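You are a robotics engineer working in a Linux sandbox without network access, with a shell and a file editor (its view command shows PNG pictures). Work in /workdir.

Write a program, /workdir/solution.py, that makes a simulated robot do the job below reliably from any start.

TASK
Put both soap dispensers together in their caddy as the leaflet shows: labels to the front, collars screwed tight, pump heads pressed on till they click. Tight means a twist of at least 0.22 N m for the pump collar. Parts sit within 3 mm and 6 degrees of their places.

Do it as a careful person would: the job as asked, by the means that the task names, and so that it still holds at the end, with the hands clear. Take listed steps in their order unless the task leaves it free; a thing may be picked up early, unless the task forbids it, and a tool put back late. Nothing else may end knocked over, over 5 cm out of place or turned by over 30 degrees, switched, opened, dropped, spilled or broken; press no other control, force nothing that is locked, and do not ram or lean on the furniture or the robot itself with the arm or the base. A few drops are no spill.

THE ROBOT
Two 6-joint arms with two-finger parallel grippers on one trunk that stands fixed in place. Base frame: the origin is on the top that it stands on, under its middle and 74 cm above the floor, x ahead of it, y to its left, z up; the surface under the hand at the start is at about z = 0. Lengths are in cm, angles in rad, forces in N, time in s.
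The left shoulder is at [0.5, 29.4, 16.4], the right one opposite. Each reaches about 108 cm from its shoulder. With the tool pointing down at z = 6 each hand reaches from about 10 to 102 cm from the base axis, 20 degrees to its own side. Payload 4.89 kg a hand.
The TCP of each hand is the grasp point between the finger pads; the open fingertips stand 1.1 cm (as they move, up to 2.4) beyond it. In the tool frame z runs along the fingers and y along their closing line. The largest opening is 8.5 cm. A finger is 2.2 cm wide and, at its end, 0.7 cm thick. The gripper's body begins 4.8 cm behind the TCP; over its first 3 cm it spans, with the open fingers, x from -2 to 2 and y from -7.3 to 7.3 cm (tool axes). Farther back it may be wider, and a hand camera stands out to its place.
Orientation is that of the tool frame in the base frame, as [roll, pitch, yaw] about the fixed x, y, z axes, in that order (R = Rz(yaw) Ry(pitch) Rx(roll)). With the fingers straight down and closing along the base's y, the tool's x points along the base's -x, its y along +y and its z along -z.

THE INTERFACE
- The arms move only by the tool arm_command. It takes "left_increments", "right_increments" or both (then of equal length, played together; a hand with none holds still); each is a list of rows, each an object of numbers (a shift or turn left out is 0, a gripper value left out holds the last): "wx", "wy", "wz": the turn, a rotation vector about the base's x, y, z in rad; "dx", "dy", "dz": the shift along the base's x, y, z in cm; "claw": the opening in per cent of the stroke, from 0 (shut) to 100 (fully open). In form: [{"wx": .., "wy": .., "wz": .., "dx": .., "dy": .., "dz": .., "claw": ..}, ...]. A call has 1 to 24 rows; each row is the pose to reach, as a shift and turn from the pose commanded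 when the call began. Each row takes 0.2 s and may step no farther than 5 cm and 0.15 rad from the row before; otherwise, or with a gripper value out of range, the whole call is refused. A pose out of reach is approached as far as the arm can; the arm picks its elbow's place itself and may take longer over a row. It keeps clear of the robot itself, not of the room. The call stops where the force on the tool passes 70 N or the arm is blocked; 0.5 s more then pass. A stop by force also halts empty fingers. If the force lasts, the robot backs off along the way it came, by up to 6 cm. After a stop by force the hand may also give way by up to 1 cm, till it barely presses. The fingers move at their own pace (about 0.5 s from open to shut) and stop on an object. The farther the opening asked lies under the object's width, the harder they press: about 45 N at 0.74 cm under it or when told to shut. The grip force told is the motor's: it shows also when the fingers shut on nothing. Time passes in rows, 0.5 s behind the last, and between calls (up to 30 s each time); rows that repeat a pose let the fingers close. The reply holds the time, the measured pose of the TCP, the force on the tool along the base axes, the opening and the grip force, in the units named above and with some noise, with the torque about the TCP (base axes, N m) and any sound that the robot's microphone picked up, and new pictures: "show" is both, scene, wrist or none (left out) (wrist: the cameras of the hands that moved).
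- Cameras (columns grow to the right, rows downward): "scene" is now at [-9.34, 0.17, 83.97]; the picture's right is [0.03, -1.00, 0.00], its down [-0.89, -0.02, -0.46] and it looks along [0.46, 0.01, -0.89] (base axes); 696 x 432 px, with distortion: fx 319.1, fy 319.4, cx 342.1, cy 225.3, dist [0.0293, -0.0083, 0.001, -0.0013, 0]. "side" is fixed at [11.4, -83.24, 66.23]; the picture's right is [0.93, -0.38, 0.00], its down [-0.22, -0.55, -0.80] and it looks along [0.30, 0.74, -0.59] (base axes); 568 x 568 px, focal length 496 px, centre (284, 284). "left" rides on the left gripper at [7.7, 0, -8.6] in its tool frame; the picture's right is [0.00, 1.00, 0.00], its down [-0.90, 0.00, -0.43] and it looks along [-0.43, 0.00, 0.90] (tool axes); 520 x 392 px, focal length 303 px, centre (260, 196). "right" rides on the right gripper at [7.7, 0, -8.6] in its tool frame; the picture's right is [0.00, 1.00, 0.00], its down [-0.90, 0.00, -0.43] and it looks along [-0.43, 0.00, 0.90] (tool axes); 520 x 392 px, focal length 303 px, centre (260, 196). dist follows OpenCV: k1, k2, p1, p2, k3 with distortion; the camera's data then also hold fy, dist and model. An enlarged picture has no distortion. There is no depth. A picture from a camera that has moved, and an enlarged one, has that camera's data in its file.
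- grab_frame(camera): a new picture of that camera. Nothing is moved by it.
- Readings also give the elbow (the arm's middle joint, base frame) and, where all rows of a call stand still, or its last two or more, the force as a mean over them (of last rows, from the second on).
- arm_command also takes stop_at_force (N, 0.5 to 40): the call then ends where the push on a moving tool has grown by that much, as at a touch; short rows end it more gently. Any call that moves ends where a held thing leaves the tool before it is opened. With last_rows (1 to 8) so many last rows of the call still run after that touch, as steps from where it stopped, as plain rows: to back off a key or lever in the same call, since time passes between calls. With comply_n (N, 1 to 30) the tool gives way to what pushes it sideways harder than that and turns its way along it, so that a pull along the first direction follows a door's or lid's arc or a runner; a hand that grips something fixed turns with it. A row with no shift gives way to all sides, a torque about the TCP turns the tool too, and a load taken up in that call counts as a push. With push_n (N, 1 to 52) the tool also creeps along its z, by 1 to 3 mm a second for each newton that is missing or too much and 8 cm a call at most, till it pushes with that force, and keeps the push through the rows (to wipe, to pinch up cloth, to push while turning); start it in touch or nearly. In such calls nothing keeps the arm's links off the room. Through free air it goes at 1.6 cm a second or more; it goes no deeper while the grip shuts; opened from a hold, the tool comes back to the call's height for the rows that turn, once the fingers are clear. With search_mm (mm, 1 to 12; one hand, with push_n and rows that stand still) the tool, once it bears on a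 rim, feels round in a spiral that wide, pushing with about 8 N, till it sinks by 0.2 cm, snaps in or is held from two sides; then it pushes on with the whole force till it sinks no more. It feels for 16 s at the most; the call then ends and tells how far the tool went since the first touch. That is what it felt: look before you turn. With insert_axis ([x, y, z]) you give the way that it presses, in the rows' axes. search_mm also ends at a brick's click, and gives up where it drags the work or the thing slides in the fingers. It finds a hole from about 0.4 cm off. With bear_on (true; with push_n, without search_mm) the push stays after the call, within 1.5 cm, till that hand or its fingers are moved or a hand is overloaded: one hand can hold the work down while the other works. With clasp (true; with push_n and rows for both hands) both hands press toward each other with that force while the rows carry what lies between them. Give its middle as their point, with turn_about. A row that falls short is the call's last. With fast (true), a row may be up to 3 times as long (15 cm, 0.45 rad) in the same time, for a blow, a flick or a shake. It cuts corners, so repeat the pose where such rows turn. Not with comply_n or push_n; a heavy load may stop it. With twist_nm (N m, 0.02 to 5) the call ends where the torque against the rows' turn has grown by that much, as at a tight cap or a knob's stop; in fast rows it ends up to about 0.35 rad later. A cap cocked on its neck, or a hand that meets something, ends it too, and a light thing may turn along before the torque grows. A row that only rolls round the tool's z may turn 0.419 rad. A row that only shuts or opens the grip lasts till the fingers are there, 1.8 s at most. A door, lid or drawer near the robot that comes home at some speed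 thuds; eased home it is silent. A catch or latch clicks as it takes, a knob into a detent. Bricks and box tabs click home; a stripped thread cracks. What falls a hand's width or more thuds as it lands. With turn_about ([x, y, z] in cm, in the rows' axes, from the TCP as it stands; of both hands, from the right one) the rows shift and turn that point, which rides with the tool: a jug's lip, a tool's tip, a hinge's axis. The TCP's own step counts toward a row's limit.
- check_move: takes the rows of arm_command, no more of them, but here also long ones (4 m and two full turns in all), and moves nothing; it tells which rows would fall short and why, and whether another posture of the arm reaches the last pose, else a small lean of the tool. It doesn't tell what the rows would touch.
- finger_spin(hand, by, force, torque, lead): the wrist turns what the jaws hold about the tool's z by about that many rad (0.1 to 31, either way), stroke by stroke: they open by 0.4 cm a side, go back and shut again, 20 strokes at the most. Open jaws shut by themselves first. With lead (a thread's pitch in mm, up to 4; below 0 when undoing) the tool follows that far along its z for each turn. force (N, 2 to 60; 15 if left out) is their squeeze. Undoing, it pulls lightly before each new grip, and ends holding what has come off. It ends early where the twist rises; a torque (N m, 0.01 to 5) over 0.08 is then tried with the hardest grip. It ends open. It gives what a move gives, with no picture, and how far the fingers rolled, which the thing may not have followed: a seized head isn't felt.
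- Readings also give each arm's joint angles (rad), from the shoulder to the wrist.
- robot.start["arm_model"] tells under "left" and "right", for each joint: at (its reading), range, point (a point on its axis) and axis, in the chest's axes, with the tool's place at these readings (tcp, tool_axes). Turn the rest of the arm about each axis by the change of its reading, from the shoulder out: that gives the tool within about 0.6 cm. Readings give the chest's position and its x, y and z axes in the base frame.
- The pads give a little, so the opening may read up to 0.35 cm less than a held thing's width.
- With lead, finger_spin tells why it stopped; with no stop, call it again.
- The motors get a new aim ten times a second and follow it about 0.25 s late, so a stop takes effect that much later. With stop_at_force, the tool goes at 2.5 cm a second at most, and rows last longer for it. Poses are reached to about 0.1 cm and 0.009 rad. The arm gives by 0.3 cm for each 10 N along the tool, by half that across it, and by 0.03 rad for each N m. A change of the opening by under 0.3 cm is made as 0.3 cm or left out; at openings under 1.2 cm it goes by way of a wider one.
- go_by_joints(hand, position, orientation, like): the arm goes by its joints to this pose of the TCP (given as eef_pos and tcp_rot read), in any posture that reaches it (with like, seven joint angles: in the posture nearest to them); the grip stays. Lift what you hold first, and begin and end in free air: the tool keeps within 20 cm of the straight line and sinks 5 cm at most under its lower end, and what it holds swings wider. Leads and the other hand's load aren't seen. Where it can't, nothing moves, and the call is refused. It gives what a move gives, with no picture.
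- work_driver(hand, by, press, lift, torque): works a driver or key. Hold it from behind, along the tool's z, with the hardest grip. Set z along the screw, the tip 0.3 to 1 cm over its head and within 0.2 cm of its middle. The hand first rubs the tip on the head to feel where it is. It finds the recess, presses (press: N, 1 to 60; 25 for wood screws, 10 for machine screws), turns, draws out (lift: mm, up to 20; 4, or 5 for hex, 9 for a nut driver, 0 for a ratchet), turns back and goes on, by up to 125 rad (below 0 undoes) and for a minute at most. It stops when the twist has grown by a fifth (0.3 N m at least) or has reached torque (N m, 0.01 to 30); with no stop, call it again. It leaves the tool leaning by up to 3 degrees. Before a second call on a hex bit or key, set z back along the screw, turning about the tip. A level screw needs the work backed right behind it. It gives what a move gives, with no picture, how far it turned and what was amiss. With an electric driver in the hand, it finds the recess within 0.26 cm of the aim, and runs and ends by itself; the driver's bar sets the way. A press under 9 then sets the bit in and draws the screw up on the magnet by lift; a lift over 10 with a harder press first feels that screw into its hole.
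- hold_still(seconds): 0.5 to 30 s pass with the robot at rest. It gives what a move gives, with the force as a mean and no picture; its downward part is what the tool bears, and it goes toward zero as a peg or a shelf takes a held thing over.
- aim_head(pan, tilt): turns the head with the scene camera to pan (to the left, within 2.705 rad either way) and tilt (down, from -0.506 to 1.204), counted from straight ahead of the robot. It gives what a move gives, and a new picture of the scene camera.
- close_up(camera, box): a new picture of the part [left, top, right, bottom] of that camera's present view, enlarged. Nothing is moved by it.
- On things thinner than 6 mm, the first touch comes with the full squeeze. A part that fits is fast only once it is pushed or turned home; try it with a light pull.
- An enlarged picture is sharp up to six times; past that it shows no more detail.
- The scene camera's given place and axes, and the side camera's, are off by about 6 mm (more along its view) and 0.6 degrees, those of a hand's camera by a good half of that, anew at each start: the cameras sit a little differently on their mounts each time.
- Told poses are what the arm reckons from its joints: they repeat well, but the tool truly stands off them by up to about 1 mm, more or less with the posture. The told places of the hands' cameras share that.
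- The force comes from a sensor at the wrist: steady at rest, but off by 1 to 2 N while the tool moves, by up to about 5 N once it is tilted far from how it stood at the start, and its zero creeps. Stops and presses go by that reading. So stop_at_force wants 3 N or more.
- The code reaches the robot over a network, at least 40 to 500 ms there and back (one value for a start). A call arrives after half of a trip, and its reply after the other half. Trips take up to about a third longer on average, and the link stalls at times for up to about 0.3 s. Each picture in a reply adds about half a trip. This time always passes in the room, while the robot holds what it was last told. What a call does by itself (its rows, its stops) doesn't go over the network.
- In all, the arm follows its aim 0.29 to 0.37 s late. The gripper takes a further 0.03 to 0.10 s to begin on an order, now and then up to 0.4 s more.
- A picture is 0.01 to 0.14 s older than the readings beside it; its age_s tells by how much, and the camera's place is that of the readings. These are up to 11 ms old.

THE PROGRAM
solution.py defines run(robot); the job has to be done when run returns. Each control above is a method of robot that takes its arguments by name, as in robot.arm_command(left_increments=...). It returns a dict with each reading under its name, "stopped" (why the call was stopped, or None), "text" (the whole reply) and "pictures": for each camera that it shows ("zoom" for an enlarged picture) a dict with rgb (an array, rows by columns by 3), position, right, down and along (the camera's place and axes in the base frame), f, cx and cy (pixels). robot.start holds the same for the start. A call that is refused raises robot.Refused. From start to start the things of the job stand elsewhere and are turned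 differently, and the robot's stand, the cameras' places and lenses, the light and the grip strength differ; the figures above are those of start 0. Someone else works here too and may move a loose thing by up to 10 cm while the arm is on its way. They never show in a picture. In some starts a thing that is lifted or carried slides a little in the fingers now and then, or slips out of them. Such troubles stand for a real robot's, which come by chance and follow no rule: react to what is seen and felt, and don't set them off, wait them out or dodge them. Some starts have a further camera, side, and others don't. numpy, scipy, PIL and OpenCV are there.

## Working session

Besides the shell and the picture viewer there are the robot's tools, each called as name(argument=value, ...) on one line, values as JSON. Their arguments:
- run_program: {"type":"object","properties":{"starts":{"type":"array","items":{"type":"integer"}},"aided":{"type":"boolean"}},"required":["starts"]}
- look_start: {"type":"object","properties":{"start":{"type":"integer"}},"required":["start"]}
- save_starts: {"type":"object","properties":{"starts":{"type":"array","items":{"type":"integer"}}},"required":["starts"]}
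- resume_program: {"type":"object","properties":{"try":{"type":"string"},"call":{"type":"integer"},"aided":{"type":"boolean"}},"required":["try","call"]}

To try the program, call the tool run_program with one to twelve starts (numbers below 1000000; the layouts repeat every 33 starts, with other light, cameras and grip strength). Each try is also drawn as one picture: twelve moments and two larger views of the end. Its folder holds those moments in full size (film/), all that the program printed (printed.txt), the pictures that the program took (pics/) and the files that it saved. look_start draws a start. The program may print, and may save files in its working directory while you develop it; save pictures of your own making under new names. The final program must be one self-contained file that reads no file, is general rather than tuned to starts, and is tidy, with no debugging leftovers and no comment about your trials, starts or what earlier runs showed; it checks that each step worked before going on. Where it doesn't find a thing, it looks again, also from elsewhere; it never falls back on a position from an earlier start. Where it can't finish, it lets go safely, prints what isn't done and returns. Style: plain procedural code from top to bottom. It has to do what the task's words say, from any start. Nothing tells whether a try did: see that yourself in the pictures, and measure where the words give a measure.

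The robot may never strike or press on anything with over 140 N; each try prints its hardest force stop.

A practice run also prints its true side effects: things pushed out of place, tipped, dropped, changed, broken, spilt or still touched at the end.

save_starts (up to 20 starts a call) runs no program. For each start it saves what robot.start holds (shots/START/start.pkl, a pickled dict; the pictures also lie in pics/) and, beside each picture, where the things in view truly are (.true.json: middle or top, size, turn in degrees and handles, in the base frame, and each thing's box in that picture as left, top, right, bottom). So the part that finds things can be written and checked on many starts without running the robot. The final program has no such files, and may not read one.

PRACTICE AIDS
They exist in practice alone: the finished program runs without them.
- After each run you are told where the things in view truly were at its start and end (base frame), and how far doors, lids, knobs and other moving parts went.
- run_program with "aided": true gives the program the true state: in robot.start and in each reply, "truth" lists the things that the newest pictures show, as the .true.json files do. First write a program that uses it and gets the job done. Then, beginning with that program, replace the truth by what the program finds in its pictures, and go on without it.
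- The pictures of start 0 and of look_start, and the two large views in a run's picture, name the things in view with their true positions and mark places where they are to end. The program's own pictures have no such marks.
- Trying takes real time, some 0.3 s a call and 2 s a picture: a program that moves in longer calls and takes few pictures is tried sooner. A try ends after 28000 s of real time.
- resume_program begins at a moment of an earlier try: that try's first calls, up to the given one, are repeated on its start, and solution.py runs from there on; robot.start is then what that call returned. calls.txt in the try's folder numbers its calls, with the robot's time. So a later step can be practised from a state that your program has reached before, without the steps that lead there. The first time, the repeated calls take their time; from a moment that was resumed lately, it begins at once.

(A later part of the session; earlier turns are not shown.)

```bash
cd /workdir && ls && cat mk.sh && wc -l src/*.py
```

```text
__pycache__
base.py
cv1.py
dev.py
e1.py
e2.py
e3.py
e4.py
e5.py
e6.py
e7.py
e8.py
e9.py
ed.py
gv.py
kall.sh
kin.py
kst.py
kwhy.py
mk.sh
o1.txt
o2.txt
pics
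probe_fit.py
probe_load.py
probe_tail.py
runs
sb.sh
sh.py
sheet.py
shots
solution.py
src
src_old
start0
sv.py
t_bot.py
t_cal.py
t_dim.py
t_dimb.py
t_fin.py
t_fix.py
t_res.py
t_ring.py
t_small.py
t_sp.py
t_sv.py
tab.py
tab2.py
v
#!/bin/bash
# [UNTIL=step] mk.sh [final | resume-pickle]
cd /workdir
if [ "$1" = final ]; then cat src/[a-y]_*.py > solution.py
else cat src/[a-z]_*.py > solution.py; [ -n "$1" ] && sed -i "s#^RESUME = None#RESUME = '/workdir/$1'#" solution.py
  [ -n "$UNTIL" ] && sed -i "s#^UNTIL = None#UNTIL = '$UNTIL'#" solution.py; fi
python -m py_compile solution.py && wc -l solution.py
  280 src/a_geometry.py
  228 src/b_vision.py
  188 src/c_find.py
  227 src/d_arms.py
  141 src/e_moves.py
  118 src/f_survey.py
  222 src/g_handle.py
  263 src/h_steps.py
  139 src/z_dev.py
 1806 total
```

```bash
cd /workdir && cat src/a_geometry.py src/b_vision.py
```

```text
import collections
import functools
import itertools
from types import SimpleNamespace

import cv2
import numpy as np
from scipy.spatial import ConvexHull
from scipy.spatial.transform import Rotation

HANDS = ('left', 'right')
X, Y, Z = np.eye(3)
S = SimpleNamespace()                   # the robot, its last reply and all that is known of the bench


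# ---------------------------------------------------------------- frames

def unit(v):
    v = np.asarray(v, float)
    return v / (np.sqrt((v * v).sum(-1, keepdims=True)) + 1e-12)


def frame(place=(0, 0, 0), turn=(0, 0, 0)):
    T = np.eye(4)
    T[:3, :3] = cv2.Rodrigues(np.asarray(turn, float))[0]
    T[:3, 3] = place
    return T


def frame_from_axes(place, axes):
    return frame(place, Rotation.from_matrix(np.transpose(axes)).as_rotvec())


def turned(axis, degrees):
    return frame(turn=axis * np.radians(degrees))


def turn_of(T):
    return Rotation.from_matrix(T[:3, :3]).as_rotvec()


def inverse(T):
    back = T.copy()
    back[:3, :3] = T[:3, :3].T
    back[:3, 3] = -T[:3, 3] @ T[:3, :3]
    return back


def apply(T, points):
    return np.asarray(points, float) @ T[:3, :3].T + T[:3, 3]


def nudged(T, shift, turn, pivot):
    """T turned about the pivot and then shifted, all in the outer frame."""
    return frame(pivot + shift, turn) @ frame(-pivot) @ T


def angle_between(a, b):
    return np.degrees(np.arccos(np.clip(unit(a) @ unit(b), -1, 1)))


def gap_between(A, B):
    return np.linalg.norm(A[:3, 3] - B[:3, 3])


def is_near(A, B, shift, turn):
    return gap_between(A, B) < shift and np.linalg.norm(turn_of(A @ inverse(B))) < turn


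def yaw_of(T):
    return np.degrees(np.arctan2(T[1, 0], T[0, 0]))


def aligning(a, b):
    """The shortest turn that takes the direction a to b."""
    return unit(np.cross(a, b)) * np.radians(angle_between(a, b))


def spread(reach, step):
    return np.linspace(-reach, reach, 2 * int(round(reach / step)) + 1)


def grid(*axes):
    return np.stack(np.meshgrid(*axes, indexing='ij'), -1).reshape(-1, len(axes)).astype(float)


# ---------------------------------------------------------------- shapes
# A shape is a set of convex solids. Its z is its upright axis, its x its front, its origin under its foot.

GREY, DARK, WHITE, SHADE = (0, -1.8, -1.8), (-0.5, -1.0, -1.0), (0.4, -1.5, -1.5), (-1, 0, 0)
AMBER, GREEN, PALE, BLACK, NEUTRAL = (0, 4, 0), (0, -1.6, 0), (2, 0, 0), (-2, 0, 0), (0, 0, 0)


def ring(z, radius, half_x=0, half_y=0, sides=40):
    """A circle, or with half_x and half_y a rectangle of those half sizes with corners of that radius."""
    a = (np.arange(sides) + 0.5) * 2 * np.pi / sides
    core = np.maximum([half_x - radius, half_y - radius], 0)
    round_part = np.c_[np.cos(a), np.sin(a)]
    return np.c_[np.sign(round_part) * core + radius * round_part, np.full(sides, z)]


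def lathe(*profile, sides=40):
    return np.vstack([ring(*step, sides=sides) for step in profile])


def oblong(z, half_x, half_y, x=0, y=0):
    return np.array([(x + i * half_x, y + j * half_y, z) for i, j in ((1, 1), (-1, 1), (-1, -1), (1, -1))])


def bore_lines(height, radius, chamfer):
    """The rims of a chamfered hole along z, as seen from above and from below."""
    inner = [ring(z, radius) for z in (chamfer, height - chamfer)]
    return ([(path, Z) for path in (ring(height, radius + chamfer), *inner)]
            + [(path, -Z) for path in (ring(0, radius + chamfer), *inner)])


def planes_of(points):
    return np.unique(ConvexHull(points).equations.round(5), axis=0)


def edges_of(points, bend):
    """Rows of start, end, the normals of both faces and whether the edge shows from any side."""
    hull = ConvexHull(points)
    normals = hull.equations[:, :3]
    rows = []
    for i, k in itertools.product(range(len(normals)), range(3)):
        j = hull.neighbors[i, k]
        if i < j and normals[i] @ normals[j] < 0.99999:
            a, b = hull.points[np.delete(hull.simplices[i], k)]
            rows.append(np.r_[a, b, normals[i], normals[j], angle_between(normals[i], normals[j]) > bend])
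    return rows


def make_shape(solids, lines=(), plain=(), bore=0, bend=25, tint=NEUTRAL, tint_aloft=NEUTRAL, spacing=0.15, faint_below=-1):
    """lines: (closed path, normal of its face). plain: solids whose edges aren't looked for. bore: radius of a hole along z.
    tint: weights of log brightness, log red/green and log green/blue that tell the thing from wood; of several, any will do.
    tint_aloft: the same for a thing in the hand or on a bottle. faint_below: edges under this height hardly show against wood."""
    rows = [row for points in solids for row in edges_of(points, bend)]
    rows += [np.r_[a, b, normal, normal, 1] for path, normal in lines for a, b in zip(path, np.roll(path, 1, 0))]
    samples = []
    for row in rows:
        span = row[3:6] - row[:3]
        count = max(1, int(round(np.linalg.norm(span) / spacing)))
        samples += [np.r_[row[:3] + span * (i + 0.5) / count, unit(span), row[6:], np.linalg.norm(span) / count]
                    for i in range(count)]
    samples = np.reshape(samples, (-1, 14))
    side_a, side_b = (np.c_[normals, -(normals * samples[:, :3]).sum(1)] for normals in (samples[:, 6:9], samples[:, 9:12]))
    solids = [np.asarray(points, float) for points in (*solids, *plain)]
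    corners = np.vstack(solids)
    bulk = max(solids, key=lambda points: ConvexHull(points).volume)
    middle, core = ((points.min(0) + points.max(0)) / 2 for points in (corners, bulk))
    return SimpleNamespace(solids=solids, planes=[planes_of(points) for points in solids], corners=corners, middle=middle, core=core,
                           radius=np.linalg.norm(corners - middle, axis=1).max(), height=corners[:, 2].max(), bore=bore,
                           point=samples[:, :3], tangent=samples[:, 3:6], side_a=side_a, side_b=side_b,
                           sharp=samples[:, 12] > 0, length=samples[:, 13], clear=samples[:, 2] > faint_below,
                           tint=np.array(tint, 'f4', ndmin=2).T, tint_aloft=np.array(tint_aloft, 'f4', ndmin=2).T)


POCKETS = {'amber bottle': -4.6, 'green bottle': 4.6}
CADDY_FLOOR, CADDY_TOP, BOARD_TOP = 0.8, 3.6, 1.0
RACK_PLACES = [(-7.5, -4.5, 1.4), (-7.5, 4.5, 1.4)]
BOTTLE = [np.vstack([lathe((0, 0.8, 2.68, 2.68), (9.18, 0.8, 2.68, 2.68), (9.39, 0.7, 2.51, 2.51), sides=16), ring(9.6, 1.4, sides=16)]),
          lathe((9.4, 1.4), (11.3, 1.4))]
STEM = [lathe((10.14, 0.385), (13.29, 0.385), (13.4, 0.285), sides=24)]
MOUTH = [(ring(11.3, 1.4), Z), (ring(11.3, 1.1), Z)]
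SHAPES = {
    'caddy': make_shape([], [(oblong(CADDY_TOP, 4.4, 9), Z)] + [(oblong(CADDY_TOP, 2.78, 2.78, y=y), Z) for y in POCKETS.values()],
                        [grid((-4.4, 4.4), (-9, 9), (0, CADDY_TOP))], spacing=0.4),
    'bottle board': make_shape([grid((-10, 10), (-10, 10), (0, BOARD_TOP))], tint=PALE, spacing=1),
    'pump board': make_shape([grid((-11, 11), (-11, 11), (0, BOARD_TOP)), grid((-8.95, -6.05), (-7.1, 7.1), (10.6, 11.4))],
                             plain=[grid((-8.5, -6.5), (-1.5, 1.5), (BOARD_TOP, 10.6))], tint=PALE, spacing=1),
    'leaflet': make_shape([[(x - back, y, z) for x, z in ((9.65, 0), (-3.8, 26.5)) for y in (-21, 21) for back in (0, 0.4)]],
                          plain=[[(x, y, z) for x, z in ((9.2, 0), (-9.65, 0), (-4.2, 26.2)) for y in (-21, 21)]], tint=GREY, spacing=1.5),
    'basket': make_shape([lathe((0, 3.5, 15, 10.5), (6.5, 4, 16, 11.5), sides=16)], tint=(0.8, 0, 1.2), spacing=1.5),
    'amber bottle': make_shape(BOTTLE, MOUTH, bend=180, tint=AMBER, tint_aloft=AMBER, spacing=0.4),
    'green bottle': make_shape(BOTTLE, MOUTH, bend=180, tint=GREEN, tint_aloft=GREEN, spacing=0.4),
    'label': make_shape([grid((2.69, 2.7), (-1.75, 1.75), (4.25, 7.75))], tint=PALE, tint_aloft=PALE),
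    'seal': make_shape([lathe((0.63, 1.39), (0.8, 1.39)), lathe((0, 1.05), (0.63, 1.05))],
                       bore_lines(0.8, 0.775, 0.07), bore=0.775, tint=GREY, tint_aloft=PALE),
    'insert': make_shape([*STEM, lathe((10, 1.29), (10.14, 1.29)), lathe((6.5, 0.225), (7.3, 0.675), (10, 0.675), sides=24),
                          lathe((0, 0.225), (6.5, 0.225), sides=16)], tint=WHITE, faint_below=6.5),
    'stem': make_shape(STEM, spacing=0.1),
    'collar': make_shape([lathe((0, 1.75), (2, 1.74))], [(ring(2, 0.425), Z), (ring(0, 1.45), -Z)], tint=AMBER),
    'sleeve': make_shape([lathe((0, 0.717), (0.04, 0.757), (1.16, 0.757), (1.2, 0.717))],
                         bore_lines(1.2, 0.42, 0.09), bore=0.42, tint=(GREY, SHADE), spacing=0.1),
    'head': make_shape([lathe((1.2, 1.3), (2, 1.3), (2.2, 1.1)), lathe((0, 0.75), (1.2, 0.75)),
                        grid((1, 3.95), (-0.39, 0.39), (1.38, 1.93))], tint=DARK, tint_aloft=BLACK),
    'arm base': make_shape([], plain=[lathe((0, 7.6), (2, 7.6), sides=16), lathe((0, 6.1), (22.5, 6.1), sides=16)]),
    'mast': make_shape([], plain=[grid((-11, 9), (-5.3, 5.3), (0, 13)), np.r_[ring(10, 3, sides=8), ring(80, 3, sides=8) - 12.5 * X],
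                                  grid((-22, -1), (-11, 11), (72, 95))]),
    'walls': make_shape([], plain=[grid((-99, 99), (90, 130), (0, 150)), grid((38, 80), (-99, 130), (0, 150)),
                                   [(x, y, z) for x, z in ((17, 74), (17, 150), (40, 150), (40, 62)) for y in (-99, 130)]]),
    'unknown': make_shape([], plain=[grid((14, 70), (-15, 70), (0, 15)), grid((50, 70), (-40, 45), (0, 27))]),
}


def fingertip(gap):
    """How far the fingertips stand beyond the TCP at that opening."""
    return np.sqrt(5.71 ** 2 - (gap / 2 - 0.49) ** 2) - 3.25


@functools.lru_cache(None)
def gripper_shape(gap):
    """The fingers and the palm in the tool frame, as far as the hand camera can see them."""
    tip, y = fingertip(gap), gap / 2
    finger = [grid((-1.1, 1.1), (y, y + 0.7), (tip - 3.75, tip)), grid((-0.8, 0.8), (y + 0.7, y + 1.35), (tip - 3.75, tip - 0.5)),
              np.array([(x, *p) for x in (-1.8, 1.8) for p in ((y + 0.2, tip - 3.6), (y + 3.1, tip - 4.2), (7, -8), (1, -8))])]
    return make_shape([], plain=finger + [points * (1, -1, 1) for points in finger] + [grid((-2, 2), (-3, 3), (-10, -4.8))])


def make_thing(kind, pose):
    return SimpleNamespace(kind=kind, shape=SHAPES[kind], pose=pose, score=0.0, tried=[], clicked=False)


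def middle_of(thing):
    return apply(thing.pose, thing.shape.middle)


def core_of(thing):
    """The middle of the thing's bulkiest solid."""
    return apply(thing.pose, thing.shape.core)


def lowest_of(thing):
    return apply(thing.pose, thing.shape.corners)[:, 2].min()


def is_aloft(shape, pose):
    return apply(pose, shape.corners)[:, 2].min() > 2.0


def tilt_of(pose):
    return angle_between(pose[:3, 2], Z)


def planes_in(things):
    """The planes of all the things' solids in the outer frame, solid by solid."""
    return [planes @ back for thing in things for back in [inverse(thing.pose)] for planes in thing.shape.planes]


def screened(points, eye, solids, grown=-0.03):
    """For each point and each solid, grown by so much: whether the solid hides the point from the eye."""
    if not solids:
        return np.zeros((len(points), 0), bool)
    planes, firsts = np.vstack(solids), np.cumsum([0] + [len(planes) for planes in solids[:-1]])
    start = planes[:, :3] @ points.T + (planes[:, 3:] - grown)
    slope = planes[:, :3] @ (eye - points).T + 1e-9
    crossing = -start / slope
    enters = np.maximum.reduceat(np.where(slope < 0, crossing, 0), firsts)
    leaves = np.minimum.reduceat(np.where(slope > 0, crossing, 1), firsts)
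    return (np.maximum(enters, 0) < np.minimum(leaves, 1)).T


def self_screened(points, eye, shape):
    hidden = screened(points, eye, shape.planes).any(1)
    if shape.bore:
        mouth = shape.height - 0.1 if eye[2] > 0 else 0.1
        leaving = points + (eye - points) * ((mouth - points[:, 2:]) / (eye[2] - points[:, 2:])).clip(0, 1)
        hidden &= np.maximum(np.hypot(*points.T[:2]), np.hypot(*leaving.T[:2])) > shape.bore + 0.02
    return hidden


def outline(shape, pose, eye, screens, count, faint=False):
    """Up to that many points on the edges that the eye sees past the screens, in the shape's frame.
    With them their directions, outward normals (0 off the silhouette), the length per point and the share that is seen."""
    local_eye = apply(inverse(pose), eye)
    a, b = (side[:, :3] @ local_eye + side[:, 3] > 0 for side in (shape.side_a, shape.side_b))
    seen = np.flatnonzero(np.where(shape.sharp, a | b, a != b) & (shape.clear | faint))
    run = np.cumsum(shape.length[seen])
    if not len(seen):
        return SimpleNamespace(point=np.zeros((0, 3)))
    seen = seen[np.searchsorted(run, (np.arange(count) + 0.5) / count * run[-1])]
    points, ray = shape.point[seen], unit(local_eye - shape.point[seen])
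    outward = unit(np.cross(shape.tangent[seen], ray))
    outward *= np.sign((outward * (shape.side_a[seen] + shape.side_b[seen])[:, :3]).sum(1))[:, None]
    hidden, inner = self_screened(np.r_[points, points + 0.15 * outward - ray * 2 * shape.radius], local_eye, shape).reshape(2, -1)
    outward[(a == b)[seen] | inner] = 0
    free = ~hidden & ~screened(apply(pose, points), eye, screens).any(1)
    return SimpleNamespace(point=points[free], tangent=shape.tangent[seen][free], outward=outward[free], length=run[-1] / count,
                           share=free.sum() / max(1, (~hidden).sum()))

# ---------------------------------------------------------------- pictures

def camera_pose(picture):
    return frame_from_axes(picture['position'], [picture['right'], picture['down'], picture['along']])


def make_view(hand, picture, gap):
    """A picture with its colour and edge maps. Edges are kept as doubled-angle vectors."""
    smooth = cv2.GaussianBlur(picture['rgb'].astype('f4'), (0, 0), 1.0)
    level = cv2.GaussianBlur(smooth, (0, 0), 4) + 10
    gx, gy = (cv2.Sobel(smooth, -1, *order, scale=1 / 8) / level for order in ((1, 0), (0, 1)))
    edges = np.dstack([(gx * gx - gy * gy).sum(2), (2 * gx * gy).sum(2)])
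    r, g, b = np.moveaxis(np.log(smooth + 6), 2, 0)
    told = camera_pose(picture)
    fingers = SimpleNamespace(shape=gripper_shape(round(gap, 1)), pose=told @ inverse(S.mount[hand]))
    return SimpleNamespace(hand=hand, told=told, f=picture['f'], centre=np.array([picture['cx'], picture['cy']]) - 0.5,
                           size=np.array(smooth.shape[1::-1]), colour=np.dstack([(r + g + b) / 3, r - g, g - b]), edges=edges,
                           fingers=fingers, maps={})


def eye_pose(view):
    return view.told @ S.correction[view.hand]


def project(view, points):
    local = apply(inverse(eye_pose(view)), points)
    return local[..., :2] / np.maximum(local[..., 2:], 0.1) * view.f + view.centre


def pixels_per_cm(view, point):
    return view.f / max(apply(inverse(eye_pose(view)), point)[2], 1.0)


def in_picture(view, pixels, border=3):
    inside = (pixels > border) & (pixels < view.size - 1 - border)
    return inside[..., 0] & inside[..., 1]


def sample(image, pixels):
    """The image's values at a two-dimensional array of pixels."""
    return cv2.remap(image, np.ascontiguousarray(pixels, 'f4'), None, cv2.INTER_LINEAR, borderMode=cv2.BORDER_REPLICATE)


def saturated(power):
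    return power / (power + 0.04 ** 2)


def across(edges, normals):
    """How strongly the sampled edge vectors run across the normals."""
    x, y = normals[..., 0], normals[..., 1]
    return edges[..., 0] * (x * x - y * y) + edges[..., 1] * 2 * x * y


def blurred_edges(view, blur):
    """Edges thinned to lines, then spread so that a clear one gives about 1 within the blur (pixels)."""
    if 'thin' not in view.maps:
        power = np.linalg.norm(view.edges, axis=2)
        angle = np.arctan2(view.edges[..., 1], view.edges[..., 0]) / 2
        here, step = np.dstack(np.meshgrid(*map(np.arange, view.size))), np.dstack([np.cos(angle), np.sin(angle)])
        crest = (power >= sample(power, here + step)) & (power > sample(power, here - step))
        view.maps['thin'] = view.edges * (crest * saturated(power) / (power + 1e-12))[..., None]
    blur = 1.3 ** round(np.log(max(blur, 0.8)) / np.log(1.3))
    if blur not in view.maps:
        view.maps[blur] = cv2.GaussianBlur(view.maps['thin'], (0, 0), blur) * np.float32(2.5 * blur)
    return view.maps[blur]


def cover(view, things, margin=4):
    """A mask that is 0 where the fingers or the things are in the picture and 1 elsewhere."""
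    mask = np.ones(view.size[::-1], 'f4')
    for thing in (view.fingers, *things):
        for points in thing.shape.solids:
            corners = project(view, apply(thing.pose, points)).clip(-9000, 9000).astype('i4')
            cv2.fillConvexPoly(mask, cv2.convexHull(corners), 0)
    mask[[0, -1]] = mask[:, [0, -1]] = 0
    return cv2.erode(mask, np.ones((2 * margin + 1,) * 2, 'u1'))


# ---------------------------------------------------------------- matching shapes to pictures

def sights(middle, radius, views, others):
    """The views that take in a ball at that place, each with the solids that may hide some of it."""
    found, solids = [], planes_in(others)
    for view in views:
        if in_picture(view, project(view, middle), -radius * pixels_per_cm(view, middle)):
            around = solids + planes_in([view.fingers])
            near = screened(middle[None], eye_pose(view)[:3, 3], around, radius)[0]
            found.append((view, list(itertools.compress(around, near))))
    return found


def support(shape, pose, shifts, view, edge, blur):
    """For each shift of the pose and each point of the edge: its pixel, and how well edges and colour bear it out (up to 1)."""
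    back = inverse(eye_pose(view))
    to_eye = back @ pose
    local = (apply(to_eye, edge.point) + (shifts @ back[:3, :3].T)[:, None]).astype('f4')
    rays = local[..., :2] / np.maximum(local[..., 2:], 1)
    pixels = rays * np.float32(view.f) + view.centre.astype('f4')
    along = (edge.tangent @ to_eye[:3, :3].T).astype('f4')
    normals = (along[:, :2] - rays * along[:, 2:])[..., ::-1] * np.float32([1, -1])
    scale = pixels_per_cm(view, apply(pose, shape.middle))
    value = (across(sample(blurred_edges(view, blur * scale), pixels), normals) / (normals ** 2).sum(2)).clip(0, 1)
    rim, tint = edge.outward.any(1), shape.tint_aloft if is_aloft(shape, pose) else shape.tint
    if tint.any() and rim.any():
        out = (edge.outward[rim] @ to_eye[:3, :3].T).astype('f4')
        out = (out[:, :2] - rays[:, rim] * out[:, 2:]) * np.float32(max(1.5, (blur + 0.03 * shape.radius) * scale))
        contrast = (sample(view.colour, pixels[:, rim] - out) - sample(view.colour, pixels[:, rim] + out)) @ tint
        value[:, rim] = (value[:, rim] + contrast.max(2).clip(-1, 1)) / 2
    return pixels, value


def rate(shape, pose, shifts, seen_in, blur, strict=False):
    """How well the shape shows in the sights, for each shift of the pose: 0 (not) to 1.
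    strict: the weaker half of the silhouette counts as much as all the rest."""
    total, weight, most = np.zeros(len(shifts)), np.zeros(len(shifts)), 0
    for view, screens in seen_in:
        edge = outline(shape, pose, eye_pose(view)[:3, 3], screens, 72, is_aloft(shape, pose))
        if len(edge.point) > 3:
            pixels, value = support(shape, pose, shifts, view, edge, blur)
            inside, scale = in_picture(view, pixels), pixels_per_cm(view, apply(pose, shape.middle))
            rim = np.sort(value[0, inside[0] & edge.outward.any(1)])
            if strict and len(rim) > 3:
                value = (value + rim[:len(rim) // 2].mean()) / 2
            total += (value * inside).mean(1) * edge.share * scale
            weight += inside.mean(1) * edge.share * scale
            most = max(most, scale)
    return total / (weight + 0.25 * most + 1e-9)


def likeliest(shape, poses, shifts, seen_in, blur):
    """The best rating among all the poses with all the shifts, and the pose that has it."""
    scores = np.array([rate(shape, pose, shifts, seen_in, blur) for pose in poses])
    which, shift = np.unravel_index(scores.argmax(), scores.shape)
    return scores.max(), frame(shifts[shift]) @ poses[which]


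def score_of(thing, seen_in):
    return rate(thing.shape, thing.pose, np.zeros((1, 3)), seen_in, 0.03, strict=True)[0]


def outlines(thing, seen_in):
    edges = [(view, outline(thing.shape, thing.pose, eye_pose(view)[:3, 3], screens, 130, faint=True)) for view, screens in seen_in]
    return [(view, edge) for view, edge in edges if len(edge.point) > 3]


def measure(thing, view, edge, reach):
    """For each edge point: the point, the gradient of its pixel offset by its place, the offset to the nearest edge, a weight."""
    pose = eye_pose(view)
    to_eye = inverse(pose) @ thing.pose
    local, along = apply(to_eye, edge.point), edge.tangent @ to_eye[:3, :3].T
    depth = np.maximum(local[:, 2:], 1)
    rays, scale = local[:, :2] / depth, view.f / depth
    pixels, along = rays * view.f + view.centre, (along[:, :2] - rays * along[:, 2:]) * scale
    span = edge.length * np.hypot(*along.T) * in_picture(view, pixels)
    along = unit(along)
    normals = along[:, ::-1] * (1, -1)
    sigma = max(1.2, reach * scale.mean())
    steps = spread(2.5 * sigma + 1.5, 1)
    line = (pixels[:, None] + steps[:, None] * normals[:, None]).astype('f4')
    edges = sum(sample(view.edges, line + (k * along[:, None]).astype('f4')) for k in (-1.5, 0, 1.5)) / 3
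    strength = np.sqrt(np.maximum(across(edges, normals[:, None]), 0))
    before, at, after = strength[:, :-2], strength[:, 1:-1], strength[:, 2:]
    merit = ((at >= before) & (at > after)) * saturated(at ** 2) * np.exp(-0.5 * (steps[1:-1] / sigma) ** 2)
    best = np.arange(len(local)), merit.argmax(1)
    before, at, after = before[best], at[best], after[best]
    offsets = steps[1:-1][best[1]] + ((after - before) / (2 * np.maximum(2 * at - before - after, 1e-9))).clip(-1, 1) * (steps[1] - steps[0])
    slopes = (np.c_[normals, -(normals * rays).sum(1)] * scale) @ pose[:3, :3].T
    return apply(thing.pose, edge.point), slopes, offsets, merit[best] * span / (span.sum() / 40 + 6) / sigma ** 2


def fit(thing, seen_in, give, reach, axes=np.eye(3)):
    """Moves the thing onto its edges. give: how far it may shift (cm) and turn (rad) along each of the axes."""
    prior, moved = np.diag(1 / np.square(give)), np.zeros(6)
    for steps in ((1, 0.7, 0.5), (0.35, 0.25, 0.15), (0.08, 0, 0)):
        edges = outlines(thing, seen_in)
        for step in steps:
            pivot = middle_of(thing)
            normal, pull = prior.copy(), -prior @ moved
            for view, edge in edges:
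                points, slopes, offsets, weights = measure(thing, view, edge, step * reach)
                J = np.hstack([slopes @ axes, np.cross(points - pivot, slopes) @ axes])
                normal += J.T * weights @ J
                pull += J.T * weights @ offsets
            change = np.linalg.solve(normal, pull)
            moved += change
            thing.pose = nudged(thing.pose, axes @ change[:3], axes @ change[3:], pivot)
    thing.score = score_of(thing, seen_in)
    return thing.score


def refit(thing, seen_in, spans, give, axes=np.eye(3)):
    """Looks for the fitted thing up to so many cm off along each of the axes, and for a head's nozzle to either side.
    Moves the thing if it shows clearly better there."""
    step = min(0.25, 0.12 * thing.shape.radius)
    poses = [thing.pose @ turned(Z, spin) for spin in (spread(24, 3) if thing.kind == 'head' else [0])]
    shifts = grid(*[spread(span, step) for span in spans]) @ axes.T
    rival = make_thing(thing.kind, likeliest(thing.shape, poses, shifts, seen_in, 0.5 * step)[1])
    if fit(rival, seen_in, give, step, axes) > thing.score + 0.06:
        thing.pose, thing.score = rival.pose, rival.score
    return thing.score


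def fit_mount(hand, caddy, seen_in):
    """Finds how the camera sits on the hand, together with the caddy's place, from views at several wrist angles."""
    caddy.score = 0
    refit(caddy, seen_in[:1], (2, 2, 0), (1, 1, 0.003, 0.0005, 0.0005, 0.1))
    shifts = grid(spread(1.6, 0.2), spread(1.6, 0.2), [0])
    offsets = shifts @ eye_pose(seen_in[0][0])[:3, :3]
    best = np.argmax(sum(rate(caddy.shape, caddy.pose, shifts - offsets @ eye_pose(sight[0])[:3, :3].T, [sight], 0.15) for sight in seen_in))
    caddy.pose, S.correction[hand] = frame(shifts[best]) @ caddy.pose, S.correction[hand] @ frame(offsets[best])
    prior = np.diag(1 / np.square([1, 1, 0.02, 0.001, 0.001, 0.1] + [0.4, 0.4, 0.6] + [0.005] * 3))
    moved = np.zeros(12)
    for step in np.r_[0.3 * 0.75 ** np.arange(9), 0, 0, 0]:
        pivot = middle_of(caddy)
        normal, pull = prior.copy(), -prior @ moved
        for view, edge in outlines(caddy, seen_in):
            points, slopes, offsets, weights = measure(caddy, view, edge, step)
            R, eye = eye_pose(view)[:3, :3], eye_pose(view)[:3, 3]
            J = np.hstack([slopes, np.cross(points - pivot, slopes), -slopes @ R, -np.cross(points - eye, slopes) @ R])
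            normal += J.T * weights @ J
            pull += J.T * weights @ offsets
        change = np.linalg.solve(normal, pull)
        moved += change
        caddy.pose = nudged(caddy.pose, change[:3], change[3:6], pivot)
        S.correction[hand] = S.correction[hand] @ frame(change[6:9], change[9:])
    return [score_of(caddy, [sight]) for sight in seen_in]
```

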